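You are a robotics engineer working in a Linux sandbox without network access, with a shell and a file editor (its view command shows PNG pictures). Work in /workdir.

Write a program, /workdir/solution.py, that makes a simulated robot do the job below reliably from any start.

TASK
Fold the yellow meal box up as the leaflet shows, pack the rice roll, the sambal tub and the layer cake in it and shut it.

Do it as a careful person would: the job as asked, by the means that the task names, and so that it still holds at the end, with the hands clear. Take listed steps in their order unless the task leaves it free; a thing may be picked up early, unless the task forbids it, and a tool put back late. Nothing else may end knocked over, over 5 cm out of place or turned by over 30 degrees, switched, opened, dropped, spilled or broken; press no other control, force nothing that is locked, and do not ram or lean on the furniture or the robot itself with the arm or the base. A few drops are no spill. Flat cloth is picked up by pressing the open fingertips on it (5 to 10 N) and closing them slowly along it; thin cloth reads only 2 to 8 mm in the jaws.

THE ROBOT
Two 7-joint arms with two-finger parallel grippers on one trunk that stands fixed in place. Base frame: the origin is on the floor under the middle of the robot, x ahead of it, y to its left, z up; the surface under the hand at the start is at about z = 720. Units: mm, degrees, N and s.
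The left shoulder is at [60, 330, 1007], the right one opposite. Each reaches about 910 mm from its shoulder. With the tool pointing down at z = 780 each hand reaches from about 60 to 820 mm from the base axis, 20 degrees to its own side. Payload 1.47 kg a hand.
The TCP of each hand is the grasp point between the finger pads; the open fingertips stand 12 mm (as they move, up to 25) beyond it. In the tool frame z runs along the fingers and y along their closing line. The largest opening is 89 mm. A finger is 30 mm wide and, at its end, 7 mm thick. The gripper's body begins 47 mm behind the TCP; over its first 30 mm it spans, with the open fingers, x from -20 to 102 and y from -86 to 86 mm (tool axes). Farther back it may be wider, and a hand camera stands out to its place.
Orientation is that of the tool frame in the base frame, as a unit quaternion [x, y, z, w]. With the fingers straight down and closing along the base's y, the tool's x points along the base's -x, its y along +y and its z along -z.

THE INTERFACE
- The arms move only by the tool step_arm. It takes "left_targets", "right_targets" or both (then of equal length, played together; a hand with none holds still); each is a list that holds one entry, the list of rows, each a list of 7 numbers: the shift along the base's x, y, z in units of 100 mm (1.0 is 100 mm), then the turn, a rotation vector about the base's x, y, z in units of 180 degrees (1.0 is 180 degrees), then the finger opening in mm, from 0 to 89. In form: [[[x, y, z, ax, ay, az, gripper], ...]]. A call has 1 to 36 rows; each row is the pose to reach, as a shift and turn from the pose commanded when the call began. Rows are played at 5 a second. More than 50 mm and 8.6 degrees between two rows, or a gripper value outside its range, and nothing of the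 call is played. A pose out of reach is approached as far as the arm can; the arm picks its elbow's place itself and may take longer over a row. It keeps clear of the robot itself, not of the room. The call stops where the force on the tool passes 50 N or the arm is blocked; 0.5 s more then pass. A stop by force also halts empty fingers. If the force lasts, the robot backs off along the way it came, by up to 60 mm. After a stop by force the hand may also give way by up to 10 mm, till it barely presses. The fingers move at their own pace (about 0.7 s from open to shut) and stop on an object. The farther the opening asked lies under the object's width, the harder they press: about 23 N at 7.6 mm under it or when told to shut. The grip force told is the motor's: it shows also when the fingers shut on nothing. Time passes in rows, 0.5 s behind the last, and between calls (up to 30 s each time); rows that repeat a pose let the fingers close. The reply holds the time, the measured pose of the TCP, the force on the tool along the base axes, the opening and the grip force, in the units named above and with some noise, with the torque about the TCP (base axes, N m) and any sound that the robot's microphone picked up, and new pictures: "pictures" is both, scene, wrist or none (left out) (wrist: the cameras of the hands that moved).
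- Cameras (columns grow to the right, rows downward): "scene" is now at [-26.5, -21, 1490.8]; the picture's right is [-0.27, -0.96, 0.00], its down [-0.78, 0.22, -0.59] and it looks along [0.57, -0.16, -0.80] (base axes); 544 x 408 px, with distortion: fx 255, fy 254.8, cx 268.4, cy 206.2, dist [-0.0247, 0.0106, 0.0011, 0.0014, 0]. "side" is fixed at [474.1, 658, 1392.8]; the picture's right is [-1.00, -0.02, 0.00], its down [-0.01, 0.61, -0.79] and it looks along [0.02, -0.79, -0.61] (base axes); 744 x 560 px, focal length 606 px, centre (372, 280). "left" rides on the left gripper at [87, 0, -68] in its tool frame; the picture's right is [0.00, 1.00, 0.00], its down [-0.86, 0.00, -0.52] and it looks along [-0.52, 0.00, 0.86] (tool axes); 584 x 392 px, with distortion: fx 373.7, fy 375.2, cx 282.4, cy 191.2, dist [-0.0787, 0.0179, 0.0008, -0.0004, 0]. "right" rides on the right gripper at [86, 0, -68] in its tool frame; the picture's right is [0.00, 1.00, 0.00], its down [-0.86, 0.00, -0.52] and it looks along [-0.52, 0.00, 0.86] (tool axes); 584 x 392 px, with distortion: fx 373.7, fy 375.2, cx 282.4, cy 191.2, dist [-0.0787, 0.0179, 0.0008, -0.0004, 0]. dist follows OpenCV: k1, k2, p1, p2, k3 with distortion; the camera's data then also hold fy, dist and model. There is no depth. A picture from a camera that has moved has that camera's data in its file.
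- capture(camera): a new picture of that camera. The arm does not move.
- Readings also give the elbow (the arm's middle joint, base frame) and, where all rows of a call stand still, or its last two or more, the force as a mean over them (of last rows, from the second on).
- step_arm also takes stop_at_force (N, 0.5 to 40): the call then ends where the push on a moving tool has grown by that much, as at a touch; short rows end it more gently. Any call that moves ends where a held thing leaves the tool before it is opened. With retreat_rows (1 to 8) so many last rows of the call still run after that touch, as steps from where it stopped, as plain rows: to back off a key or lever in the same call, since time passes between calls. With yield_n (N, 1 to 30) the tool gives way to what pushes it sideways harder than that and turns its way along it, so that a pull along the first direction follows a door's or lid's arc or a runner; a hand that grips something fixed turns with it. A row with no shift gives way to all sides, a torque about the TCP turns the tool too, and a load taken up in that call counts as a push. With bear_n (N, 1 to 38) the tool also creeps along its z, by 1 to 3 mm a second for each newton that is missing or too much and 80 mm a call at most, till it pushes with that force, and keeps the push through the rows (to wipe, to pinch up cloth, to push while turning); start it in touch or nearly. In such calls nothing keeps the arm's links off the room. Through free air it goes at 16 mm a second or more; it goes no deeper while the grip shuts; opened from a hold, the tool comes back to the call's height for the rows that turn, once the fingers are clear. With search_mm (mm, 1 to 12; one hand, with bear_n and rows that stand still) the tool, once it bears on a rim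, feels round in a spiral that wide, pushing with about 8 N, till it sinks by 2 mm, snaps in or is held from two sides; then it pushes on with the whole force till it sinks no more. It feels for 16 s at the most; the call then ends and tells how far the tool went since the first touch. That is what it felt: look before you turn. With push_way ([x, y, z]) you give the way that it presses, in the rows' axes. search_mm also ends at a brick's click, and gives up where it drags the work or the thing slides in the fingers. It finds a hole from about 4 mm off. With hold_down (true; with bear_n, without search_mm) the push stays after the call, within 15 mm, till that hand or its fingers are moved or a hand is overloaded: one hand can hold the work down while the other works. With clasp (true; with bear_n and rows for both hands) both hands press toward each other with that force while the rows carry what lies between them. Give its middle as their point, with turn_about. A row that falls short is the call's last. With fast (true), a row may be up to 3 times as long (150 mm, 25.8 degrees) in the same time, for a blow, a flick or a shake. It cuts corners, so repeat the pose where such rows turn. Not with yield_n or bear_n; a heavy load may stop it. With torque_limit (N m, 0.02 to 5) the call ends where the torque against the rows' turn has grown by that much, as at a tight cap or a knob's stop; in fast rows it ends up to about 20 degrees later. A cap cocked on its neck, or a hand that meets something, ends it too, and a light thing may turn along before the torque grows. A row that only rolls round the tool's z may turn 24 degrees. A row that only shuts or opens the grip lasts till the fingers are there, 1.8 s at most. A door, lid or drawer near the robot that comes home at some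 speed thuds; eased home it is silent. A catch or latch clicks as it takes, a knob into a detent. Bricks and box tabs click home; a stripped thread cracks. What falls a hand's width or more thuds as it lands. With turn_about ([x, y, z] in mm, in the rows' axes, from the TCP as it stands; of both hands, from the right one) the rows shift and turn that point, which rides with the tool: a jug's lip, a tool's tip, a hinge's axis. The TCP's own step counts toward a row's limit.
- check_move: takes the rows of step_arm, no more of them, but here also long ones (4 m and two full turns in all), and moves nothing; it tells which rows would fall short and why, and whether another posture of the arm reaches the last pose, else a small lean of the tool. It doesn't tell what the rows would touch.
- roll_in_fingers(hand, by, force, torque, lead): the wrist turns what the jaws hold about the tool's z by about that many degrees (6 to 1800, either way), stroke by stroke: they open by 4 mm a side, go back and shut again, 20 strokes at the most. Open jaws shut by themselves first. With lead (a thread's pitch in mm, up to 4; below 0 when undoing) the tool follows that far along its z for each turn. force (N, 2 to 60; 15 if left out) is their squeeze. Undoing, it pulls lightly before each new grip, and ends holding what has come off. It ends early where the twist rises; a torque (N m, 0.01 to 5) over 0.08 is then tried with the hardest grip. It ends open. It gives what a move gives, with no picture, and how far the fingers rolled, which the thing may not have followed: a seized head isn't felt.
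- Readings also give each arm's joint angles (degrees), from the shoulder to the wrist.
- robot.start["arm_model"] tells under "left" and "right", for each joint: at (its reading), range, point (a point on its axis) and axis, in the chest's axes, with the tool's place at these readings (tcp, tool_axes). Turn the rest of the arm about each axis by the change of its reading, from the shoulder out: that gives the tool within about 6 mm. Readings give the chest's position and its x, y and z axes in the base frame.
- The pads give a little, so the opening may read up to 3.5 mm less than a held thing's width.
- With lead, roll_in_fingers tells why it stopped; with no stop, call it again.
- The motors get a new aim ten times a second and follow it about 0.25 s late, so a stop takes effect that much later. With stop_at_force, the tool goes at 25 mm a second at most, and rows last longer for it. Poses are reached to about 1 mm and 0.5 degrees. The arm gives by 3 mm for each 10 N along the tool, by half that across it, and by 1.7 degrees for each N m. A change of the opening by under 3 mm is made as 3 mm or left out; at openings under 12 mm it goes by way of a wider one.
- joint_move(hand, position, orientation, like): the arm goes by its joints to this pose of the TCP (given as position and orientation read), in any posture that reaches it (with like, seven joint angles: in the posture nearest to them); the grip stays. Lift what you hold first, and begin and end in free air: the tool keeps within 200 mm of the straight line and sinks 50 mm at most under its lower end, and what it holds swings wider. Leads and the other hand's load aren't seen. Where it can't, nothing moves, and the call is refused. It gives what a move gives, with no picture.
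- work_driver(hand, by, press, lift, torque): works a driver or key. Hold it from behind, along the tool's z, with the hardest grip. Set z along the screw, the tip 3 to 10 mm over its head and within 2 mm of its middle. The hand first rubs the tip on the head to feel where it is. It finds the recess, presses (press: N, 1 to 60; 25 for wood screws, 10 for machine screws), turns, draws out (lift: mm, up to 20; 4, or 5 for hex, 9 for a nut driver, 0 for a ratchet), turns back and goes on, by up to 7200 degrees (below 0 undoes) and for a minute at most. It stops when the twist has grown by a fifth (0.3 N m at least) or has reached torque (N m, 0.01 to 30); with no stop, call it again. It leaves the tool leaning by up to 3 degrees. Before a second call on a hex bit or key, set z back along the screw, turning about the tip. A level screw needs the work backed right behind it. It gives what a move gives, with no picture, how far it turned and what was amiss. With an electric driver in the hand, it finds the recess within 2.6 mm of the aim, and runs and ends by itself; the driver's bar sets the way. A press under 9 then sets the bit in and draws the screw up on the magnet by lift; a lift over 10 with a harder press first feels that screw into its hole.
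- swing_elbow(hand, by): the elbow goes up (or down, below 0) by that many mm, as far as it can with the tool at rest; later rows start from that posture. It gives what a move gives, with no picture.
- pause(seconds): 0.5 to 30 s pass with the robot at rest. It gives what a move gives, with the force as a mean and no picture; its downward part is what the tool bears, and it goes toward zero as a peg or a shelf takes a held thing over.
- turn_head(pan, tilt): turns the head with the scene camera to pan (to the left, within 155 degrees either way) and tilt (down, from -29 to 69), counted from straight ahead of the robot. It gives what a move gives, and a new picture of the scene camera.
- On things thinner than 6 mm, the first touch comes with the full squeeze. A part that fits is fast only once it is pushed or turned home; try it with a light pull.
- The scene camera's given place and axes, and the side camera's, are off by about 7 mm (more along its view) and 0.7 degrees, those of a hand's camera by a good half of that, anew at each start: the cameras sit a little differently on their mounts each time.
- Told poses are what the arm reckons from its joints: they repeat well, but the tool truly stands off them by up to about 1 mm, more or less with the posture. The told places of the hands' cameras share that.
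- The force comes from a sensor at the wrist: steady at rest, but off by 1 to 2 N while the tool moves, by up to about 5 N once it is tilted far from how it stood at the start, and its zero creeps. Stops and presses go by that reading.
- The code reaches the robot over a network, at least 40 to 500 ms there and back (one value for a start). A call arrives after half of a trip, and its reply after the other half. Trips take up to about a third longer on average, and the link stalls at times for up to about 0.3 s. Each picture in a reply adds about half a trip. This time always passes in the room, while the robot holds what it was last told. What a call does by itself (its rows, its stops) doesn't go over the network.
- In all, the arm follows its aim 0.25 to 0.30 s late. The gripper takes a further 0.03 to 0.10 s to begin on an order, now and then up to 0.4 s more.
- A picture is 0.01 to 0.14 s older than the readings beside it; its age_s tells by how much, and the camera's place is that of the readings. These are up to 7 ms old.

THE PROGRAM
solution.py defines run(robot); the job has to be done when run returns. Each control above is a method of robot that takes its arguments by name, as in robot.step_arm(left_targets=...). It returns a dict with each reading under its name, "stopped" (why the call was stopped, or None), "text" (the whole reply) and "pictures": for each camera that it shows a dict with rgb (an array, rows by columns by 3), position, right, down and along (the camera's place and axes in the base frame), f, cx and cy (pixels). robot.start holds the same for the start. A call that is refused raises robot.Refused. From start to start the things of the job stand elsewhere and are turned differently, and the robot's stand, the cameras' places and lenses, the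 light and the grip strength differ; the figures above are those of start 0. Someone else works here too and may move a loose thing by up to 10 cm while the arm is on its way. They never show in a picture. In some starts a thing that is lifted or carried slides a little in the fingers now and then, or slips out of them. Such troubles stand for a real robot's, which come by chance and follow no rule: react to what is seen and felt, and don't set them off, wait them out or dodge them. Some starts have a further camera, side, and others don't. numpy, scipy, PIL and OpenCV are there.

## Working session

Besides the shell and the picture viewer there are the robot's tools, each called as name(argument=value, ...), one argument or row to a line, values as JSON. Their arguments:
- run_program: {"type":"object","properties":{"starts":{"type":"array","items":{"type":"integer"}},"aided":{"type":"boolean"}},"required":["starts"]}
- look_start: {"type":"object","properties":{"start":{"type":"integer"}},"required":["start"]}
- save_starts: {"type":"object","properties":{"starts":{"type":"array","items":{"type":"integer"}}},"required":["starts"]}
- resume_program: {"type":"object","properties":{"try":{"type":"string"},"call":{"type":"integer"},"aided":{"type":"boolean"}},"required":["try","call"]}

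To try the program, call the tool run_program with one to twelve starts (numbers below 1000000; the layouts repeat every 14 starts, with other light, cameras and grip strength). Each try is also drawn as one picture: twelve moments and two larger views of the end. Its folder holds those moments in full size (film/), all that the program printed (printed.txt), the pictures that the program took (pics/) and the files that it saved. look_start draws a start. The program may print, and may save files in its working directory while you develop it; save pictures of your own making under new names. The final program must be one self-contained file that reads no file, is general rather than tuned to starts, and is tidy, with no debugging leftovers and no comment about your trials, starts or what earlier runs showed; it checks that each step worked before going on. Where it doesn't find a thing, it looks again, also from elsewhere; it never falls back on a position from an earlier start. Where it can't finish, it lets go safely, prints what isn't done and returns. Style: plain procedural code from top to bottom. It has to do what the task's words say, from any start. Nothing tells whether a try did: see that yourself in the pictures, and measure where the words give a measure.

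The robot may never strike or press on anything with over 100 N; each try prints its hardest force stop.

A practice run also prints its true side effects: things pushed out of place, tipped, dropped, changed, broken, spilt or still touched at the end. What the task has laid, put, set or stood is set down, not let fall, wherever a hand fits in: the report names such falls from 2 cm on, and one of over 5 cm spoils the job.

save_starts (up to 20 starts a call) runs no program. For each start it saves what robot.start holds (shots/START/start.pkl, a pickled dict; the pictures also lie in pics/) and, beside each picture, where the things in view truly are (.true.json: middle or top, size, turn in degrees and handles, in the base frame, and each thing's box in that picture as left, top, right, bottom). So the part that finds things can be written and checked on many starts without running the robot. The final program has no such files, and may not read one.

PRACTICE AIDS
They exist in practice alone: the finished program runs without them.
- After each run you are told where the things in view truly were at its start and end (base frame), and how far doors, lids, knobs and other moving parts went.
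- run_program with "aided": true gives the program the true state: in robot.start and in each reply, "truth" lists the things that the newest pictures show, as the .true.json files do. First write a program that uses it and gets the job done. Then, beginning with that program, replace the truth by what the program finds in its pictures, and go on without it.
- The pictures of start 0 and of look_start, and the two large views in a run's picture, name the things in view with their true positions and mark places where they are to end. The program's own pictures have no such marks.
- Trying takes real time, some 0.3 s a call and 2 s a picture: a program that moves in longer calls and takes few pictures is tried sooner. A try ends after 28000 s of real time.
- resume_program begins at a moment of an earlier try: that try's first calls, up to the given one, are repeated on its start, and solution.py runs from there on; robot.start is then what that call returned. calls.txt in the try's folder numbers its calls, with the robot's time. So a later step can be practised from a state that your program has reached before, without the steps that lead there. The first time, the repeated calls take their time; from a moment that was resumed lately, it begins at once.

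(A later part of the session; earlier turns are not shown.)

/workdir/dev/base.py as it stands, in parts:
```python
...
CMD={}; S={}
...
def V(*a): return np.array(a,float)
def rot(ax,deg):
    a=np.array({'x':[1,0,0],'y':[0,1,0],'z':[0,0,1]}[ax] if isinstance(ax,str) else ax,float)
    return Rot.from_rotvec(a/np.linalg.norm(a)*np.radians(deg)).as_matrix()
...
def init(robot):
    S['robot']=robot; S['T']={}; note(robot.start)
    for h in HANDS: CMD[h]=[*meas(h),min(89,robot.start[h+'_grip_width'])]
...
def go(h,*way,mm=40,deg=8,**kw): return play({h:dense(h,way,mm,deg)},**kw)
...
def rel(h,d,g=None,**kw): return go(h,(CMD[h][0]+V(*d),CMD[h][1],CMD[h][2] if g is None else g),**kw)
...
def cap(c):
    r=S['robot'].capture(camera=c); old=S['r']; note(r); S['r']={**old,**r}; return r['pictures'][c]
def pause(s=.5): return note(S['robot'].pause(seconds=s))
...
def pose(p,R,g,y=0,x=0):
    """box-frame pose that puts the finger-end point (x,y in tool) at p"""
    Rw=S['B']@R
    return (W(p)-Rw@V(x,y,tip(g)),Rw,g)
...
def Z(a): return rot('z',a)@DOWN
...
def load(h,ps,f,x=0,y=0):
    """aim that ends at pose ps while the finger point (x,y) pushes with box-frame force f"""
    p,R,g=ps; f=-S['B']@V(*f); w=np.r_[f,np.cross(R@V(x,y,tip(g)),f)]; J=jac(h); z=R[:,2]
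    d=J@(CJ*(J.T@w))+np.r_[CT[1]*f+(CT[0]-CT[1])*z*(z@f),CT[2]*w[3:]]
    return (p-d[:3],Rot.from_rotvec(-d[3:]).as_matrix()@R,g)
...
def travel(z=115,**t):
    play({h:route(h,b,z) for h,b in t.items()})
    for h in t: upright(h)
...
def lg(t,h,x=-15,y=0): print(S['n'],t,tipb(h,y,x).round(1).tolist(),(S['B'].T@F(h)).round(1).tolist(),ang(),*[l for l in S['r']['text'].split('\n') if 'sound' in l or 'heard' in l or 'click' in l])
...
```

resume_program(
  try="033_start3",
  call=91,
  aided=true,
)

```text
start 3: the program ran to its end; ended at 265 s after 16 calls; force stops 0; side effects: meal box front is still touched; meal box inner is still touched; picture: runs/034_start3/film.png
truly, at the start (base frame, mm): yellow meal box middle [544.0, -16.0, 721.0], turned 5.0 degrees; rice roll middle [539.0, -304.0, 738.0], turned 25.0 degrees; yellow meal box inside top [544.0, -14.0, 723.0], turned 5.0 degrees; sambal tub middle [571.0, -372.0, 738.0], turned 25.0 degrees; layer cake middle [603.0, -440.0, 738.0], turned 25.0 degrees; yellow meal box left side middle [424.0, -26.0, 721.0], turned to -0.0 degrees (shut 90.0, open 0.0); yellow meal box back wall middle [535.0, 89.0, 721.0], turned to -0.0 degrees (shut 90.0, open 0.0); yellow meal box front wall middle [553.0, -122.0, 721.0], turned to -0.0 degrees (shut 90.0, open 0.0); yellow meal box left back ear middle [416.0, 76.0, 721.0], turned to 0.0 degrees (shut 90.0, open 0.0); yellow meal box left front ear middle [433.0, -129.0, 721.0], turned to -0.0 degrees (shut 90.0, open 0.0); yellow meal box wall top middle [556.0, -154.0, 721.0], turned to -0.0 degrees (shut 90.0, open 0.0); yellow meal box right side middle [665.0, -6.0, 721.0], turned to -0.0 degrees (shut 90.0, open 0.0); yellow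 meal box inner wall middle [559.0, -186.0, 721.0], turned to -0.0 degrees (shut 90.0, open 0.0); yellow meal box right back ear middle [656.0, 96.0, 721.0], turned to 0.0 degrees (shut 90.0, open 0.0); yellow meal box right front ear middle [673.0, -108.0, 721.0], turned to -0.0 degrees (shut 90.0, open 0.0); yellow meal box lid middle [527.0, 189.0, 721.0], turned to 0.0 degrees (shut 90.0, open 0.0)
truly, at the end (base frame, mm): yellow meal box middle [521.0, 22.0, 721.0], turned -14.0 degrees; rice roll middle [539.0, -304.0, 738.0], turned 25.0 degrees; yellow meal box inside top [521.0, 24.0, 723.0], turned -14.0 degrees; sambal tub middle [571.0, -372.0, 738.0], turned 25.0 degrees; layer cake middle [603.0, -440.0, 738.0], turned 25.0 degrees; yellow meal box inner wall middle [506.0, -37.0, 752.0], turned to 70.5 degrees (shut 90.0, open 0.0); yellow meal box front wall middle [503.0, -52.0, 751.0], turned to 89.0 degrees (shut 90.0, open 0.0); yellow meal box wall top middle [503.0, -49.0, 779.0], turned to 92.0 degrees (shut 90.0, open 0.0); yellow meal box right front ear middle [563.0, -64.0, 750.0], turned to 89.6 degrees (shut 90.0, open 0.0); yellow meal box left front ear middle [443.0, -34.0, 750.0], turned to 89.6 degrees (shut 90.0, open 0.0); yellow meal box right side middle [609.0, 1.0, 751.0], turned to 91.2 degrees (shut 90.0, open 0.0); yellow meal box left side middle [432.0, 44.0, 751.0], turned to 90.5 degrees (shut 90.0, open 0.0); yellow meal box lid middle [571.0, 223.0, 721.0], turned to -0.0 degrees (shut 90.0, open 0.0); yellow meal box back wall middle [546.0, 125.0, 721.0], turned to 0.0 degrees (shut 90.0, open 0.0); yellow meal box left back ear middle [478.0, 107.0, 750.0], turned to 92.6 degrees (shut 90.0, open 0.0); yellow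 meal box right back ear middle [633.0, 100.0, 750.0], turned to 1.1 degrees (shut 90.0, open 0.0)
truly, parts that move: yellow meal box left side turns from 90 (shut) to 0 (open) degrees: -0 at the start, -0 to 151.4 on the way, 90.5 at the end; yellow meal box back wall turns from 90 (shut) to 0 (open) degrees: -0 at the start, -0.8 to 0.3 on the way, 0 at the end; yellow meal box front wall turns from 90 (shut) to 0 (open) degrees: -0 at the start, -1.3 to 90.5 on the way, 89 at the end; yellow meal box left back ear turns from 90 (shut) to 0 (open) degrees: 0 at the start, -46.3 to 157.5 on the way, 92.6 at the end; yellow meal box left front ear turns from 90 (shut) to 0 (open) degrees: -0 at the start, -46.4 to 158.3 on the way, 89.6 at the end; yellow meal box wall top turns from 90 (shut) to 0 (open) degrees: -0 at the start, -0.1 to 98.4 on the way, 92 at the end; yellow meal box right side turns from 90 (shut) to 0 (open) degrees: -0 at the start, -0 to 156.8 on the way, 91.2 at the end; yellow meal box inner wall turns from 90 (shut) to 0 (open) degrees: -0 at the start, -0 to 70.5 on the way, 70.5 at the end
1, -0.2, 3.4] Ls=90 Rs=91 Lfe=93 Rfe=92 Lbe=93 Rbe=1 F=90 T=98 I=21 box=[-1, 1, 1],-14,0
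  [ stopped in row 4 (right hand): the held thing left the tool; ]
6 (140, 39.3, 0.8) [-0.4, -38.9, 27.6] [0.3, 0.8, 3.6] Ls=90 Rs=91 Lfe=92 Rfe=91 Lbe=93 Rbe=1 F=90 T=98 I=38 box=[-1, -1, 1],-14,0
7 (150, 33.1, 1.4) [0.1, -46.0, 21.9] [-0.2, 0.1, 4.0] Ls=90 Rs=91 Lfe=91 Rfe=91 Lbe=93 Rbe=1 F=90 T=98 I=48 box=[0, -2, 1],-14,0
8 (160, 26.4, 2.3) [0.8, -52.7, 16.5] [0.1, -0.1, 3.9] Ls=90 Rs=91 Lfe=91 Rfe=91 Lbe=93 Rbe=1 F=90 T=98 I=60 box=[0, -2, 1],-14,0
9 (165, 25.6, 7.3) [0.8, -53.6, 16.5] [0.6, 1.6, 4.9] Ls=90 Rs=91 Lfe=90 Rfe=90 Lbe=93 Rbe=1 F=90 T=97 I=62 box=[0, -2, 1],-14,0
10 (170, 24.4, 11.8) [0.4, -56.4, 16.4] [0.1, 0.9, 3.3] Ls=90 Rs=91 Lfe=90 Rfe=90 Lbe=93 Rbe=1 F=89 T=96 I=64 box=[-1, -3, 1],-14,0
11 (175, 23.7, 18.7) [0.2, -59.0, 16.6] [0.1, 1.3, 2.5] Ls=90 Rs=91 Lfe=90 Rfe=90 Lbe=93 Rbe=1 F=89 T=94 I=67 box=[-2, -6, 1],-14,0
12 (180, 23.7, 18.0) [0.2, -60.9, 16.6] [0.3, 0.8, 2.2] Ls=90 Rs=91 Lfe=90 Rfe=90 Lbe=93 Rbe=1 F=89 T=94 I=68 box=[-1, -7, 2],-14,0
13 (14, 23.7, 18.0) [0.3, -61.0, 16.6] [-1.9, -1.5, 7.3] Ls=90 Rs=91 Lfe=90 Rfe=90 Lbe=93 Rbe=1 F=89 T=93 I=69 box=[-1, -8, 1],-14,0
14 (12, 23.1, 17.3) [0.3, -61.4, 16.6] [-1.5, -2.3, 10.3] Ls=90 Rs=91 Lfe=90 Rfe=90 Lbe=93 Rbe=1 F=89 T=93 I=69 box=[-1, -8, 1],-14,0
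15 (10, 23.1, 17.6) [0.3, -61.4, 16.6] [-3.2, -4.0, 14.2] Ls=90 Rs=91 Lfe=90 Rfe=90 Lbe=93 Rbe=1 F=89 T=92 I=70 box=[-1, -8, 1],-14,0
16 (8, 23.1, 17.3) [0.4, -61.4, 16.6] [-4.5, -5.6, 18.5] Ls=90 Rs=91 Lfe=90 Rfe=90 Lbe=93 Rbe=1 F=89 T=92 I=70 box=[-1, -8, 1],-14,0
time_s: 265.1
left_position: [553.8, 176.8, 849.8]
left_orientation: [0.787, 0.617, -0.006, -0.01]
left_ft_force: [0.8, -0.1, 0.3]
left_mean force: [0.78, -0.02, 0.24]
left_torque: [0.02, 0.13, 0.0]
left_grip_width: 0.0
left_grip_force: 14.5
left_joint angles: [37.9, 19.3, -22.1, 113.8, 9.2, 49.9, 87.1]
left_elbow: [185.1, 258.0, 1267.0]
right_position: [506.8, -42.1, 761.4]
right_orientation: [0.993, -0.121, 0.002, -0.004]
right_ft_force: [-5.7, -4.4, 18.5]
right_mean force: [-5.77, -4.33, 18.35]
right_torque: [0.26, 0.16, 0.07]
right_grip_width: 23.1
right_grip_force: 17.3
right_joint angles: [46.1, 30.0, -13.8, 114.3, 12.0, 36.6, 38.3]
right_elbow: [201.0, -201.2, 1235.0]
right joints allow a turn about the tool's z of: [170.0, -260.0]
chest position: [-0.4, -0.1, 1007.0]
chest axes: [[1.0, 0.0, 0.0004], [0.0, 1.0, 0.0001], [-0.0004, -0.0001, 1.0]]
head pan, tilt: [-10.7, 53.6]
```

```bash
cd /workdir
cat > dev/e9.py <<'E'
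def run(robot):
    init(robot); h='right'; S['c']=V(524,29,720); S['B']=rot('z',-13.8); CMD['right'][2]=54; CMD['left'][2]=0
    def P(Y,z,t,g,gc=None): 
        p=pose((0,Y,z),rot('x',t)@Z(180),g,y=-g/2); return (p[0],p[1],g if gc is None else gc)
    def st(a): lg((a,S['r'][h+'_grip_width'],S['r'][h+'_grip_force']),h,0,-S['r'][h+'_grip_width']/2)
    go(h,*[P(-29,62,18,54)]*3); st(90)
    go('left',*[load('left',pose((0,55,3),rot('x',-6)@Z(270),0),(0,0,-20))]*2); st(90)
    for a,g,z,t in ((105,53,51,18),(120,49,40,16),(140,40,27,12),(150,32,20,6),(160,26,16,0)):
        go(h,*[P(-78.5+g*np.cos(np.radians(t)),z,t,g)]*3,mm=6); st(a)
    for g,z,t in ((22,17,0),(20,18,3),(17,19,6),(14,20,9),(12,21,12),(10,21,12),(10,19,6),(10,17,0),(10,14,0),(10,12,0)):
        go(h,*[P(-78.5+g,z,t,g,12)]*3,mm=6); st((g,z,t))
    print(S['r']['text'])
    go(h,*[P(-53,20,0,40)]*3,P(-53,100,0,40),mm=20); pause(2); st('free')
E
cat dev/base.py dev/e9.py > solution.py
```

```text
(no output)
```

resume_program(
  try="033_start3",
  call=91,
  aided=true,
)

```text
start 3: the program ran to its end; ended at 273 s after 20 calls; force stops 0; side effects: meal box is still touched; picture: runs/035_start3/film.png
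truly, at the start (base frame, mm): yellow meal box middle [544.0, -16.0, 721.0], turned 5.0 degrees; rice roll middle [539.0, -304.0, 738.0], turned 25.0 degrees; yellow meal box inside top [544.0, -14.0, 723.0], turned 5.0 degrees; sambal tub middle [571.0, -372.0, 738.0], turned 25.0 degrees; layer cake middle [603.0, -440.0, 738.0], turned 25.0 degrees; yellow meal box left side middle [424.0, -26.0, 721.0], turned to -0.0 degrees (shut 90.0, open 0.0); yellow meal box back wall middle [535.0, 89.0, 721.0], turned to -0.0 degrees (shut 90.0, open 0.0); yellow meal box front wall middle [553.0, -122.0, 721.0], turned to -0.0 degrees (shut 90.0, open 0.0); yellow meal box left back ear middle [416.0, 76.0, 721.0], turned to 0.0 degrees (shut 90.0, open 0.0); yellow meal box left front ear middle [433.0, -129.0, 721.0], turned to -0.0 degrees (shut 90.0, open 0.0); yellow meal box wall top middle [556.0, -154.0, 721.0], turned to -0.0 degrees (shut 90.0, open 0.0); yellow meal box right side middle [665.0, -6.0, 721.0], turned to -0.0 degrees (shut 90.0, open 0.0); yellow meal box inner wall middle [559.0, -186.0, 721.0], turned to -0.0 degrees (shut 90.0, open 0.0); yellow meal box right back ear middle [656.0, 96.0, 721.0], turned to 0.0 degrees (shut 90.0, open 0.0); yellow meal box right front ear middle [673.0, -108.0, 721.0], turned to -0.0 degrees (shut 90.0, open 0.0); yellow meal box lid middle [527.0, 189.0, 721.0], turned to 0.0 degrees (shut 90.0, open 0.0)
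truly, at the end (base frame, mm): yellow meal box middle [522.0, 22.0, 721.0], turned -14.0 degrees; rice roll middle [539.0, -304.0, 738.0], turned 25.0 degrees; yellow meal box inside top [522.0, 23.0, 723.0], turned -14.0 degrees; sambal tub middle [571.0, -372.0, 738.0], turned 25.0 degrees; layer cake middle [603.0, -440.0, 738.0], turned 25.0 degrees; yellow meal box back wall middle [547.0, 124.0, 721.0], turned to 0.0 degrees (shut 90.0, open 0.0); yellow meal box left back ear middle [479.0, 106.0, 750.0], turned to 92.5 degrees (shut 90.0, open 0.0); yellow meal box inner wall middle [502.0, -59.0, 781.0], turned to 54.8 degrees (shut 90.0, open 0.0); yellow meal box wall top middle [495.0, -86.0, 771.0], turned to 57.3 degrees (shut 90.0, open 0.0); yellow meal box right back ear middle [634.0, 99.0, 750.0], turned to 1.1 degrees (shut 90.0, open 0.0); yellow meal box front wall middle [499.0, -70.0, 745.0], turned to 52.0 degrees (shut 90.0, open 0.0); yellow meal box left side middle [433.0, 43.0, 751.0], turned to 90.3 degrees (shut 90.0, open 0.0); yellow meal box right side middle [610.0, 0.0, 751.0], turned to 90.5 degrees (shut 90.0, open 0.0); yellow meal box lid middle [571.0, 222.0, 721.0], turned to -0.0 degrees (shut 90.0, open 0.0); yellow meal box left lid wing middle [466.0, 251.0, 722.0], turned to 0.1 degrees (shut 90.0, open 0.0); yellow meal box right lid wing middle [678.0, 199.0, 722.0], turned to 0.1 degrees (shut 90.0, open 0.0)
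truly, parts that move: yellow meal box left side turns from 90 (shut) to 0 (open) degrees: -0 at the start, -0 to 90.5 on the way, 90.3 at the end; yellow meal box back wall turns from 90 (shut) to 0 (open) degrees: -0 at the start, -0 to 0.2 on the way, 0 at the end; yellow meal box front wall turns from 90 (shut) to 0 (open) degrees: -0 at the start, -0 to 90.5 on the way, 52 at the end; yellow meal box left back ear turns from 90 (shut) to 0 (open) degrees: 0 at the start, 0 to 92.7 on the way, 92.5 at the end; yellow meal box left front ear turns from 90 (shut) to 0 (open) degrees: -0 at the start, -0 to -0 on the way, -0 at the end; yellow meal box wall top turns from 90 (shut) to 0 (open) degrees: -0 at the start, -0 to 98.4 on the way, 57.3 at the end; yellow meal box right side turns from 90 (shut) to 0 (open) degrees: -0 at the start, -0 to 91.8 on the way, 90.5 at the end; yellow meal box inner wall turns from 90 (shut) to 0 (open) degrees: -0 at the start, -0 to 93.6 on the way, 54.8 at the end
2.0, 2.1) [0.7, -47.0, 20.9] [-0.5, 0.3, 3.7] Ls=90 Rs=91 Lbe=93 Rbe=1 F=90 T=98 I=51 box=[0, -2, 1],-14,0
8 (160, 26.4, 2.4) [0.7, -52.7, 16.4] [0.6, 0.0, 2.8] Ls=90 Rs=91 Lbe=93 Rbe=1 F=90 T=98 I=60 box=[0, -2, 1],-14,0
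9 ((22, 17, 0), 23.7, 18.3) [0.3, -55.9, 16.6] [1.8, 0.7, 2.1] Ls=90 Rs=91 Lbe=93 Rbe=1 F=89 T=94 I=68 box=[0, -2, 1],-14,0
10 ((20, 18, 3), 20.4, 16.5) [0.5, -59.3, 17.4] [0.1, -0.4, 0.7] Ls=90 Rs=91 Lbe=93 Rbe=1 F=89 T=85 I=81 box=[0, -2, 1],-14,0
11 ((17, 19, 6), 18.9, 12.8) [0.5, -60.8, 18.3] [0.4, 0.3, 0.4] Ls=90 Rs=91 Lbe=93 Rbe=1 F=89 T=80 I=88 box=[0, -2, 1],-14,0
12 ((14, 20, 9), 17.6, 11.4) [0.5, -62.5, 19.1] [0.6, 2.1, -0.1] Ls=90 Rs=91 Lbe=93 Rbe=1 F=89 T=78 I=91 box=[0, -3, 1],-14,0
13 ((12, 21, 12), 17.6, 10.6) [0.0, -64.7, 19.9] [-0.0, 0.2, 0.0] Ls=90 Rs=91 Lbe=93 Rbe=1 F=89 T=78 I=92 box=[-1, -4, 1],-14,0
14 ((10, 21, 12), 17.6, 10.7) [0.3, -65.3, 20.4] [0.8, 2.3, -0.1] Ls=90 Rs=91 Lbe=93 Rbe=1 F=89 T=77 I=92 box=[-1, -5, 2],-14,0
15 ((10, 19, 6), 17.2, 10.5) [0.5, -64.8, 19.4] [0.6, 1.2, 1.8] Ls=90 Rs=91 Lbe=93 Rbe=1 F=89 T=77 I=92 box=[-1, -5, 1],-14,0
16 ((10, 17, 0), 17.2, 10.7) [0.3, -65.1, 17.9] [-0.4, -0.8, 5.2] Ls=90 Rs=91 Lbe=93 Rbe=1 F=89 T=77 I=93 box=[-1, -5, 1],-14,0
17 ((10, 14, 0), 17.2, 10.0) [0.3, -65.1, 17.9] [-2.8, -3.2, 11.3] Ls=90 Rs=91 Lbe=93 Rbe=1 F=89 T=77 I=93 box=[-1, -5, 1],-14,0
18 ((10, 12, 0), 17.2, 10.2) [0.8, -65.0, 16.9] [-3.2, -3.6, 13.0] Ls=90 Rs=91 Lbe=93 Rbe=1 F=89 T=76 I=94 box=[-1, -5, 1],-14,0
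time_s: 268.0
left_position: [536.3, 83.4, 748.2]
left_orientation: [0.786, 0.617, -0.037, 0.023]
left_ft_force: [1.4, 0.0, 3.0]
left_mean force: [1.23, -0.07, 3.13]
left_torque: [0.07, 0.04, -0.01]
left_grip_width: 0.0
left_grip_force: 14.7
left_joint angles: [37.7, 32.3, -12.2, 112.8, 19.5, 36.5, 87.9]
left_elbow: [225.0, 216.0, 1226.9]
right_position: [507.1, -42.8, 761.8]
right_orientation: [0.993, -0.122, 0.002, -0.002]
right_ft_force: [-4.0, -2.7, 13.0]
right_mean force: [-4.12, -2.81, 13.18]
right_torque: [0.19, 0.02, 0.03]
right_grip_width: 17.2
right_grip_force: 10.2
right_joint angles: [47.1, 30.1, -15.0, 114.2, 12.5, 37.0, 38.1]
right_elbow: [200.0, -199.1, 1234.8]
right joints allow a turn about the tool's z of: [170.0, -260.0]
chest position: [-0.2, -0.0, 1007.0]
chest axes: [[1.0, 0.0, 0.0003], [0.0, 1.0, 0.0], [-0.0003, 0.0, 1.0]]
head pan, tilt: [-10.7, 53.6]
20 ('free', 39.6, 0.1) [-0.0, -54.2, 98.5] [0.2, -0.3, 0.0] Ls=90 Rs=90 Lbe=92 Rbe=1 F=52 T=57 I=55 box=[0, -7, 1],-14,0
```

```bash
cd /workdir; head -24 $(ls -d runs/* | tail -1)/printed.txt
```

```text
1 (90, 55.6, 0.4) [-1.2, -27.8, 62.1] [-1.4, -1.1, 3.5] Ls=87 Rs=92 Lbe=93 Rbe=1 F=90 T=74 I=18 box=[-2, -1, 1],-14,0
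2 (90, 55.2, 0.9) [-1.2, -28.4, 62.3] [-0.9, -1.1, 3.3] Ls=87 Rs=92 Lbe=93 Rbe=1 F=89 T=74 I=17 box=[-2, -1, 1],-14,0
3 (105, 52.8, 1.1) [-1.3, -28.8, 50.8] [0.6, -0.7, 2.9] Ls=89 Rs=91 Lbe=93 Rbe=1 F=90 T=85 I=20 box=[-2, -1, 1],-14,0
4 (120, 49.1, 0.7) [-0.9, -31.4, 40.1] [0.9, 0.8, 2.5] Ls=90 Rs=91 Lbe=93 Rbe=1 F=90 T=97 I=19 box=[-1, -1, 1],-14,0
  [ stopped in row 4 (right hand): the held thing left the tool; ]
6 (140, 40.8, 1.5) [0.1, -38.8, 27.7] [-0.6, 0.7, 3.3] Ls=90 Rs=91 Lbe=93 Rbe=1 F=90 T=98 I=37 box=[0, -2, 1],-14,0
7 (150, 32.0, 2.1) [0.7, -47.0, 20.9] [-0.5, 0.3, 3.7] Ls=90 Rs=91 Lbe=93 Rbe=1 F=90 T=98 I=51 box=[0, -2, 1],-14,0
8 (160, 26.4, 2.4) [0.7, -52.7, 16.4] [0.6, 0.0, 2.8] Ls=90 Rs=91 Lbe=93 Rbe=1 F=90 T=98 I=60 box=[0, -2, 1],-14,0
9 ((22, 17, 0), 23.7, 18.3) [0.3, -55.9, 16.6] [1.8, 0.7, 2.1] Ls=90 Rs=91 Lbe=93 Rbe=1 F=89 T=94 I=68 box=[0, -2, 1],-14,0
10 ((20, 18, 3), 20.4, 16.5) [0.5, -59.3, 17.4] [0.1, -0.4, 0.7] Ls=90 Rs=91 Lbe=93 Rbe=1 F=89 T=85 I=81 box=[0, -2, 1],-14,0
11 ((17, 19, 6), 18.9, 12.8) [0.5, -60.8, 18.3] [0.4, 0.3, 0.4] Ls=90 Rs=91 Lbe=93 Rbe=1 F=89 T=80 I=88 box=[0, -2, 1],-14,0
12 ((14, 20, 9), 17.6, 11.4) [0.5, -62.5, 19.1] [0.6, 2.1, -0.1] Ls=90 Rs=91 Lbe=93 Rbe=1 F=89 T=78 I=91 box=[0, -3, 1],-14,0
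13 ((12, 21, 12), 17.6, 10.6) [0.0, -64.7, 19.9] [-0.0, 0.2, 0.0] Ls=90 Rs=91 Lbe=93 Rbe=1 F=89 T=78 I=92 box=[-1, -4, 1],-14,0
14 ((10, 21, 12), 17.6, 10.7) [0.3, -65.3, 20.4] [0.8, 2.3, -0.1] Ls=90 Rs=91 Lbe=93 Rbe=1 F=89 T=77 I=92 box=[-1, -5, 2],-14,0
15 ((10, 19, 6), 17.2, 10.5) [0.5, -64.8, 19.4] [0.6, 1.2, 1.8] Ls=90 Rs=91 Lbe=93 Rbe=1 F=89 T=77 I=92 box=[-1, -5, 1],-14,0
16 ((10, 17, 0), 17.2, 10.7) [0.3, -65.1, 17.9] [-0.4, -0.8, 5.2] Ls=90 Rs=91 Lbe=93 Rbe=1 F=89 T=77 I=93 box=[-1, -5, 1],-14,0
17 ((10, 14, 0), 17.2, 10.0) [0.3, -65.1, 17.9] [-2.8, -3.2, 11.3] Ls=90 Rs=91 Lbe=93 Rbe=1 F=89 T=77 I=93 box=[-1, -5, 1],-14,0
18 ((10, 12, 0), 17.2, 10.2) [0.8, -65.0, 16.9] [-3.2, -3.6, 13.0] Ls=90 Rs=91 Lbe=93 Rbe=1 F=89 T=76 I=94 box=[-1, -5, 1],-14,0
time_s: 268.0
left_position: [536.3, 83.4, 748.2]
left_orientation: [0.786, 0.617, -0.037, 0.023]
left_ft_force: [1.4, 0.0, 3.0]
left_mean force: [1.23, -0.07, 3.13]
left_torque: [0.07, 0.04, -0.01]
```

```bash
cd /workdir; cat > dev/e9.py <<'E'
def run(robot):
    init(robot); h='right'; S['c']=V(524,27,720); S['B']=rot('z',-13.8); CMD['right'][2]=26; CMD['left'][2]=0
    def P(Y,z,t,g,gc=None): 
        p=pose((0,Y,z),rot('x',t)@Z(180),g,y=-g/2); return (p[0],p[1],g if gc is None else gc)
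    def st(a): lg((a,S['r'][h+'_grip_width'],S['r'][h+'_grip_force']),h,0,-S['r'][h+'_grip_width']/2)
    go('left',*[load('left',pose((0,57,3),rot('x',-6)@Z(270),0),(0,0,-20))]*2); st(90)
    for g,z,t in ((23,16,0),(20,17,3),(18,18,6),(15,19,9),(12,20,12),(10,20,15),(10,19,8),(10,17,0),(10,14,0),(10,12,0)):
        go(h,*[P(-78.5+g,z,t,g,0)]*3,mm=6); st((g,z,t))
    print(S['r']['text'][:400])
    go(h,*[P(-53,20,0,40)]*3,P(-53,100,0,40),mm=20); pause(2); st('free')
E
cat dev/base.py dev/e9.py > solution.py
```

```text
(no output)
```

resume_program(
  try="035_start3",
  call=99,
  aided=true,
)

```text
start 3: the program ran to its end; ended at 277 s after 13 calls; force stops 0; side effects: meal box is still touched; picture: runs/036_start3/film.png
truly, at the start (base frame, mm): yellow meal box middle [544.0, -16.0, 721.0], turned 5.0 degrees; rice roll middle [539.0, -304.0, 738.0], turned 25.0 degrees; yellow meal box inside top [544.0, -14.0, 723.0], turned 5.0 degrees; sambal tub middle [571.0, -372.0, 738.0], turned 25.0 degrees; layer cake middle [603.0, -440.0, 738.0], turned 25.0 degrees; yellow meal box left side middle [424.0, -26.0, 721.0], turned to -0.0 degrees (shut 90.0, open 0.0); yellow meal box back wall middle [535.0, 89.0, 721.0], turned to -0.0 degrees (shut 90.0, open 0.0); yellow meal box front wall middle [553.0, -122.0, 721.0], turned to -0.0 degrees (shut 90.0, open 0.0); yellow meal box left back ear middle [416.0, 76.0, 721.0], turned to 0.0 degrees (shut 90.0, open 0.0); yellow meal box left front ear middle [433.0, -129.0, 721.0], turned to -0.0 degrees (shut 90.0, open 0.0); yellow meal box wall top middle [556.0, -154.0, 721.0], turned to -0.0 degrees (shut 90.0, open 0.0); yellow meal box right side middle [665.0, -6.0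, 721.0], turned to -0.0 degrees (shut 90.0, open 0.0); yellow meal box inner wall middle [559.0, -186.0, 721.0], turned to -0.0 degrees (shut 90.0, open 0.0); yellow meal box right back ear middle [656.0, 96.0, 721.0], turned to 0.0 degrees (shut 90.0, open 0.0); yellow meal box right front ear middle [673.0, -108.0, 721.0], turned to -0.0 degrees (shut 90.0, open 0.0); yellow meal box lid middle [527.0, 189.0, 721.0], turned to 0.0 degrees (shut 90.0, open 0.0)
truly, at the end (base frame, mm): yellow meal box middle [523.0, 27.0, 721.0], turned -15.0 degrees; rice roll middle [539.0, -304.0, 738.0], turned 25.0 degrees; yellow meal box inside top [524.0, 28.0, 723.0], turned -15.0 degrees; sambal tub middle [571.0, -372.0, 738.0], turned 25.0 degrees; layer cake middle [603.0, -440.0, 738.0], turned 25.0 degrees; yellow meal box back wall middle [550.0, 129.0, 722.0], turned to 0.0 degrees (shut 90.0, open 0.0); yellow meal box wall top middle [505.0, -44.0, 781.0], turned to 69.4 degrees (shut 90.0, open 0.0); yellow meal box left back ear middle [482.0, 112.0, 750.0], turned to 92.7 degrees (shut 90.0, open 0.0); yellow meal box inner wall middle [506.0, -41.0, 753.0], turned to 109.1 degrees (shut 90.0, open 0.0); yellow meal box front wall middle [504.0, -48.0, 751.0], turned to 89.9 degrees (shut 90.0, open 0.0); yellow meal box right back ear middle [637.0, 103.0, 750.0], turned to 1.1 degrees (shut 90.0, open 0.0); yellow meal box left side middle [435.0, 50.0, 751.0], turned to 90.4 degrees (shut 90.0, open 0.0); yellow meal box right side middle [611.0, 4.0, 751.0], turned to 91.2 degrees (shut 90.0, open 0.0); yellow meal box lid middle [575.0, 226.0, 722.0], turned to -0.0 degrees (shut 90.0, open 0.0); yellow meal box left lid wing middle [471.0, 257.0,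 722.0], turned to 0.1 degrees (shut 90.0, open 0.0); yellow meal box right lid wing middle [682.0, 202.0, 722.0], turned to 0.1 degrees (shut 90.0, open 0.0)
truly, parts that move: yellow meal box left side turns from 90 (shut) to 0 (open) degrees: -0 at the start, -0 to 90.5 on the way, 90.4 at the end; yellow meal box back wall turns from 90 (shut) to 0 (open) degrees: -0 at the start, -0 to -0 on the way, 0 at the end; yellow meal box front wall turns from 90 (shut) to 0 (open) degrees: -0 at the start, -0 to 90.5 on the way, 89.9 at the end; yellow meal box left back ear turns from 90 (shut) to 0 (open) degrees: 0 at the start, 0 to 92.7 on the way, 92.7 at the end; yellow meal box left front ear turns from 90 (shut) to 0 (open) degrees: -0 at the start, -0 to -0 on the way, -0 at the end; yellow meal box wall top turns from 90 (shut) to 0 (open) degrees: -0 at the start, -0 to 98.4 on the way, 69.4 at the end; yellow meal box right side turns from 90 (shut) to 0 (open) degrees: -0 at the start, -0 to 91.8 on the way, 91.2 at the end; yellow meal box inner wall turns from 90 (shut) to 0 (open) degrees: -0 at the start, -0 to 109.2 on the way, 109.1 at the end
1 (90, 26.4, 2.6) [0.1, -50.6, 16.3] [2.2, 0.3, 2.5] Ls=90 Rs=91 Lbe=93 Rbe=1 F=90 T=98 I=60 box=[-1, 0, 1],-14,0
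2 ((23, 16, 0), 23.7, 18.9) [0.3, -53.6, 16.7] [2.5, 2.3, 2.4] Ls=90 Rs=91 Lbe=93 Rbe=1 F=89 T=93 I=69 box=[-1, 0, 1],-14,0
3 ((20, 17, 3), 20.0, 17.0) [0.1, -57.3, 17.5] [2.4, 2.3, 2.2] Ls=90 Rs=91 Lbe=93 Rbe=1 F=89 T=83 I=84 box=[-1, 0, 1],-14,0
4 ((18, 18, 6), 16.4, 20.4) [-0.0, -60.8, 18.1] [2.0, 2.6, 1.3] Ls=90 Rs=91 Lbe=93 Rbe=1 F=89 T=75 I=96 box=[-1, 0, 1],-14,0
5 ((15, 19, 9), 14.8, 18.6) [-0.2, -62.3, 18.3] [4.0, 5.2, 0.7] Ls=90 Rs=91 Lbe=93 Rbe=1 F=89 T=72 I=102 box=[-1, 0, 1],-14,0
6 ((12, 20, 12), 16.8, 19.9) [-0.2, -60.9, 19.3] [5.0, 9.7, -0.1] Ls=90 Rs=91 Lbe=93 Rbe=1 F=89 T=71 I=101 box=[-1, 0, 1],-15,0
7 ((10, 20, 15), 18.9, 19.8) [-0.4, -59.7, 19.9] [3.5, 10.5, -0.1] Ls=90 Rs=91 Lbe=93 Rbe=1 F=89 T=70 I=99 box=[-1, 0, 1],-15,0
8 ((10, 19, 8), 14.4, 19.8) [-0.7, -63.3, 18.7] [3.0, 5.8, 0.4] Ls=90 Rs=91 Lbe=93 Rbe=1 F=89 T=72 I=102 box=[-1, -1, 1],-15,0
9 ((10, 17, 0), 12.0, 14.8) [-0.6, -66.2, 18.1] [1.1, 2.1, 4.5] Ls=90 Rs=91 Lbe=93 Rbe=1 F=90 T=70 I=108 box=[-1, -1, 1],-15,0
10 ((10, 14, 0), 10.8, 12.1) [-0.5, -67.3, 18.0] [-1.0, -1.1, 9.7] Ls=90 Rs=91 Lbe=93 Rbe=1 F=90 T=70 I=109 box=[-1, -1, 1],-15,0
11 ((10, 12, 0), 10.8, 12.2) [-0.5, -67.3, 18.0] [-2.6, -2.7, 13.6] Ls=90 Rs=91 Lbe=93 Rbe=1 F=90 T=69 I=109 box=[-1, -1, 1],-15,0
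time_s: 271.2
left_position: [536.1, 82.8, 747.6]
left_orientation: [0.786, 0.616, -0.038, 0.029]
left_ft_force: [-2.4, -1.5, 23.8]
left_mean force: [-2.46, -1.51, 23.91]
left_torque: [0.22, 0.1, 0.0]
left_grip_width: 0.0
left_grip_force: 13.4
left_joint angles: [37.4, 32.2, -11.7, 113.2, 20.1, 35.6, 87.3]
left_elbow: [225.1, 217.1, 1228.1]
right_position: [506.2, -43.6, 762.8]
right_orientation: 
13 ('free', 39.6, 0.0) [-0.2, -53.4, 98.3] [0.2, -0.3, -0.1] Ls=90 Rs=91 Lbe=93 Rbe=1 F=90 T=69 I=109 box=[-1, 0, 1],-15,0
```

```bash
cd /workdir; head -12 $(ls -d runs/* | tail -1)/printed.txt
```

```text
1 (90, 26.4, 2.6) [0.1, -50.6, 16.3] [2.2, 0.3, 2.5] Ls=90 Rs=91 Lbe=93 Rbe=1 F=90 T=98 I=60 box=[-1, 0, 1],-14,0
2 ((23, 16, 0), 23.7, 18.9) [0.3, -53.6, 16.7] [2.5, 2.3, 2.4] Ls=90 Rs=91 Lbe=93 Rbe=1 F=89 T=93 I=69 box=[-1, 0, 1],-14,0
3 ((20, 17, 3), 20.0, 17.0) [0.1, -57.3, 17.5] [2.4, 2.3, 2.2] Ls=90 Rs=91 Lbe=93 Rbe=1 F=89 T=83 I=84 box=[-1, 0, 1],-14,0
4 ((18, 18, 6), 16.4, 20.4) [-0.0, -60.8, 18.1] [2.0, 2.6, 1.3] Ls=90 Rs=91 Lbe=93 Rbe=1 F=89 T=75 I=96 box=[-1, 0, 1],-14,0
5 ((15, 19, 9), 14.8, 18.6) [-0.2, -62.3, 18.3] [4.0, 5.2, 0.7] Ls=90 Rs=91 Lbe=93 Rbe=1 F=89 T=72 I=102 box=[-1, 0, 1],-14,0
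6 ((12, 20, 12), 16.8, 19.9) [-0.2, -60.9, 19.3] [5.0, 9.7, -0.1] Ls=90 Rs=91 Lbe=93 Rbe=1 F=89 T=71 I=101 box=[-1, 0, 1],-15,0
7 ((10, 20, 15), 18.9, 19.8) [-0.4, -59.7, 19.9] [3.5, 10.5, -0.1] Ls=90 Rs=91 Lbe=93 Rbe=1 F=89 T=70 I=99 box=[-1, 0, 1],-15,0
8 ((10, 19, 8), 14.4, 19.8) [-0.7, -63.3, 18.7] [3.0, 5.8, 0.4] Ls=90 Rs=91 Lbe=93 Rbe=1 F=89 T=72 I=102 box=[-1, -1, 1],-15,0
9 ((10, 17, 0), 12.0, 14.8) [-0.6, -66.2, 18.1] [1.1, 2.1, 4.5] Ls=90 Rs=91 Lbe=93 Rbe=1 F=90 T=70 I=108 box=[-1, -1, 1],-15,0
10 ((10, 14, 0), 10.8, 12.1) [-0.5, -67.3, 18.0] [-1.0, -1.1, 9.7] Ls=90 Rs=91 Lbe=93 Rbe=1 F=90 T=70 I=109 box=[-1, -1, 1],-15,0
11 ((10, 12, 0), 10.8, 12.2) [-0.5, -67.3, 18.0] [-2.6, -2.7, 13.6] Ls=90 Rs=91 Lbe=93 Rbe=1 F=90 T=69 I=109 box=[-1, -1, 1],-15,0
time_s: 271.2
```

```bash
cd /workdir; tail -2 runs/036_start3/calls.txt; cat > dev/e9.py <<'E'
def run(robot):
    init(robot); h='right'; S['c']=V(523,27,720); S['B']=rot('z',-14.6); CMD['right'][2]=40; CMD['left'][2]=0
    def P(Y,z,g=0): return pose((0,Y,z),Z(90),g)
    rel('left',(0,0,100)); rel('left',(20,80,0))
    travel(right=P(-73,72))
    for n in (4,8,12,16,20,25,30,35):
        go(h,*[load(h,P(-73,62),(0,0,-n))]*4); lg(n,h,0,0)
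    print(S['r']['text'][:100],S['r']['text'][-300:])
    go(h,P(-73,100)); lg('free',h,0,0); pause(5); lg('free',h,0,0)
    go('left',pose((0,90,90),rot('x',-30)@Z(270),80)); cap('left')
E
cat dev/base.py dev/e9.py > solution.py
```

```text
111 274.3 s step_arm
112 277.1 s pause
```

resume_program(
  try="036_start3",
  call=112,
  aided=true,
)

```text
start 3: the program ran to its end; ended at 308 s after 16 calls; force stops 0; side effects: none; picture: runs/037_start3/film.png
truly, at the start (base frame, mm): yellow meal box middle [544.0, -16.0, 721.0], turned 5.0 degrees; rice roll middle [539.0, -304.0, 738.0], turned 25.0 degrees; yellow meal box inside top [544.0, -14.0, 723.0], turned 5.0 degrees; sambal tub middle [571.0, -372.0, 738.0], turned 25.0 degrees; layer cake middle [603.0, -440.0, 738.0], turned 25.0 degrees; yellow meal box left side middle [424.0, -26.0, 721.0], turned to -0.0 degrees (shut 90.0, open 0.0); yellow meal box back wall middle [535.0, 89.0, 721.0], turned to -0.0 degrees (shut 90.0, open 0.0); yellow meal box front wall middle [553.0, -122.0, 721.0], turned to -0.0 degrees (shut 90.0, open 0.0); yellow meal box left back ear middle [416.0, 76.0, 721.0], turned to 0.0 degrees (shut 90.0, open 0.0); yellow meal box left front ear middle [433.0, -129.0, 721.0], turned to -0.0 degrees (shut 90.0, open 0.0); yellow meal box wall top middle [556.0, -154.0, 721.0], turned to -0.0 degrees (shut 90.0, open 0.0); yellow meal box right side middle [665.0, -6.0, 721.0], turned to -0.0 degrees (shut 90.0, open 0.0); yellow meal box inner wall middle [559.0, -186.0, 721.0], turned to -0.0 degrees (shut 90.0, open 0.0); yellow meal box right back ear middle [656.0, 96.0, 721.0], turned to 0.0 degrees (shut 90.0, open 0.0); yellow meal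 box right front ear middle [673.0, -108.0, 721.0], turned to -0.0 degrees (shut 90.0, open 0.0); yellow meal box lid middle [527.0, 189.0, 721.0], turned to 0.0 degrees (shut 90.0, open 0.0)
truly, at the end (base frame, mm): yellow meal box middle [517.0, 25.0, 722.0], turned -15.0 degrees; rice roll middle [539.0, -304.0, 738.0], turned 25.0 degrees; yellow meal box inside top [518.0, 26.0, 723.0], turned -15.0 degrees; sambal tub middle [571.0, -372.0, 738.0], turned 25.0 degrees; layer cake middle [603.0, -440.0, 738.0], turned 25.0 degrees; yellow meal box wall top middle [498.0, -46.0, 781.0], turned to 69.9 degrees (shut 90.0, open 0.0); yellow meal box back wall middle [544.0, 127.0, 722.0], turned to -0.0 degrees (shut 90.0, open 0.0); yellow meal box left back ear middle [476.0, 110.0, 750.0], turned to 92.6 degrees (shut 90.0, open 0.0); yellow meal box inner wall middle [499.0, -42.0, 753.0], turned to 108.0 degrees (shut 90.0, open 0.0); yellow meal box front wall middle [498.0, -49.0, 751.0], turned to 89.8 degrees (shut 90.0, open 0.0); yellow meal box right back ear middle [631.0, 101.0, 751.0], turned to 1.1 degrees (shut 90.0, open 0.0); yellow meal box right front ear middle [558.0, -62.0, 750.0], turned to 89.6 degrees (shut 90.0, open 0.0); yellow meal box left front ear middle [439.0, -30.0, 750.0], turned to 89.6 degrees (shut 90.0, open 0.0); yellow meal box lid middle [570.0, 224.0, 721.0], turned to 0.0 degrees (shut 90.0, open 0.0); yellow meal box right side middle [605.0, 1.0, 751.0], turned to 91.2 degrees (shut 90.0, open 0.0); yellow meal box left side middle [429.0, 48.0, 751.0], turned to 90.4 degrees (shut 90.0, open 0.0)
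truly, parts that move: yellow meal box left side turns from 90 (shut) to 0 (open) degrees: -0 at the start, -0 to 90.5 on the way, 90.4 at the end; yellow meal box back wall turns from 90 (shut) to 0 (open) degrees: -0 at the start, -0 to -0 on the way, -0 at the end; yellow meal box front wall turns from 90 (shut) to 0 (open) degrees: -0 at the start, -0 to 90.4 on the way, 89.8 at the end; yellow meal box left back ear turns from 90 (shut) to 0 (open) degrees: 0 at the start, 0 to 92.7 on the way, 92.6 at the end; yellow meal box left front ear turns from 90 (shut) to 0 (open) degrees: -0 at the start, -0 to 89.6 on the way, 89.6 at the end; yellow meal box wall top turns from 90 (shut) to 0 (open) degrees: -0 at the start, -0 to 98.1 on the way, 69.9 at the end; yellow meal box right side turns from 90 (shut) to 0 (open) degrees: -0 at the start, -0 to 91.2 on the way, 91.2 at the end; yellow meal box inner wall turns from 90 (shut) to 0 (open) degrees: -0 at the start, -0 to 109.2 on the way, 108 at the end
5 4 [-0.4, -73.0, 63.7] [-0.7, -1.7, 6.8] Ls=90 Rs=91 Lbe=93 Rbe=1 F=90 T=70 I=109 box=[0, 1, 1],-14,0
6 8 [-0.5, -73.1, 63.6] [-0.5, -1.4, 10.6] Ls=90 Rs=91 Lbe=93 Rbe=1 F=90 T=70 I=109 box=[-1, 2, 1],-14,0
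7 12 [-0.4, -73.1, 63.5] [0.2, -0.8, 13.2] Ls=90 Rs=91 Lbe=93 Rbe=1 F=90 T=70 I=108 box=[-1, 2, 1],-14,0
8 16 [-0.4, -73.1, 63.4] [0.1, -2.3, 17.9] Ls=90 Rs=91 Lbe=93 Rbe=1 F=90 T=70 I=108 box=[-1, 2, 1],-14,0
9 20 [-0.4, -73.1, 63.4] [0.2, -1.9, 20.5] Ls=90 Rs=91 Lbe=93 Rbe=1 F=90 T=70 I=108 box=[-1, 2, 1],-14,0
10 25 [-0.4, -73.1, 63.3] [-0.6, -2.6, 26.9] Ls=90 Rs=91 Lbe=93 Rbe=1 F=90 T=70 I=108 box=[-1, 2, 1],-14,0
11 30 [-0.5, -73.0, 63.3] [1.1, -2.3, 30.5] Ls=90 Rs=91 Lbe=93 Rbe=1 F=90 T=70 I=108 box=[-1, 2, 1],-14,0
12 35 [-0.4, -73.0, 63.2] [0.7, -2.6, 34.9] Ls=90 Rs=91 Lbe=93 Rbe=1 F=90 T=70 I=108 box=[-1, 2, 1],-14,0
time_s: 299.1
left_position: [551.0, 167.1, 832.5]
left_orientation: [0.786, 0.617, -0.046, 0.023]
l ght_joint angles: [47.0, 24.3, -15.2, 114.0, 9.6, 42.9, 130.7]
right_elbow: [184.1, -217.0, 1253.1]
right joints allow a turn about the tool's z of: [70.0, -350.0]
chest position: [-0.5, 0.0, 1007.0]
chest axes: [[1.0, 0.0, 0.0006], [0.0, 1.0, 0.0], [-0.0006, 0.0, 1.0]]
head pan, tilt: [-10.7, 53.6]
13 free [-0.4, -73.7, 100.0] [0.3, -0.3, 0.0] Ls=90 Rs=91 Lbe=93 Rbe=1 F=90 T=70 I=108 box=[-5, -3, 2],-15,0
14 free [-0.3, -73.6, 100.5] [0.2, -0.3, 0.0] Ls=90 Rs=91 Lbe=93 Rbe=1 F=90 T=70 I=108 box=[-5, -3, 2],-15,0
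```

```bash
cd /workdir; python3 dev/m.py last 1 2.2 left; grep -il "click\|sound\|heard" runs/03[4-7]*/*.txt
```

```text
runs/037_start3 1
```

View /workdir/pics/m.png

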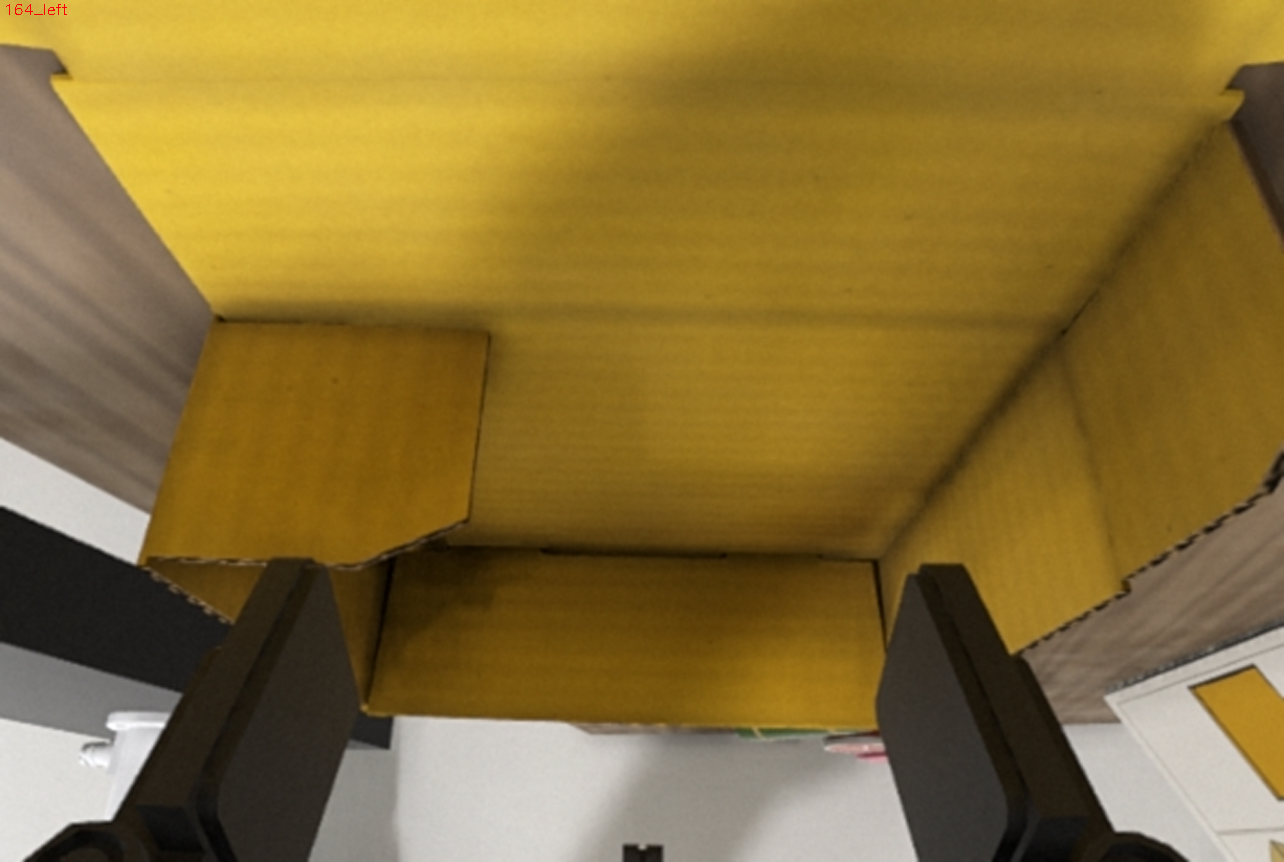

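```bash
cd /workdir; cat > dev/e9.py <<'E'
def run(robot):
    init(robot); h='right'; S['c']=V(523,27,720); S['B']=rot('z',-14.6); CMD['right'][2]=0; CMD['left'][2]=0
    def P(Y,z,t,g,gc=None): 
        p=pose((0,Y,z),rot('x',t)@Z(180),g,y=-g/2); return (p[0],p[1],g if gc is None else gc)
    def st(a): lg((a,S['r'][h+'_grip_width'],S['r'][h+'_grip_force']),h,0,-S['r'][h+'_grip_width']/2)
    go('left',*[load('left',pose((0,57,3),rot('x',-6)@Z(270),0),(0,0,-20))]*2); st(90)
    for g,z,t in ((11,17,-2),(11,17,-4),(12,17,-6),(13,17,-8),(11,16,-2),(10,14,0)):
        go(h,*[P(-68.5,z,t,g,0)]*3,mm=6); st((g,z,t))
    go(h,*[P(-53,20,0,40)]*3,P(-53,100,0,40),mm=20); pause(2); st('free')
E
cat dev/base.py dev/e9.py > solution.py
```

```text
(no output)
```

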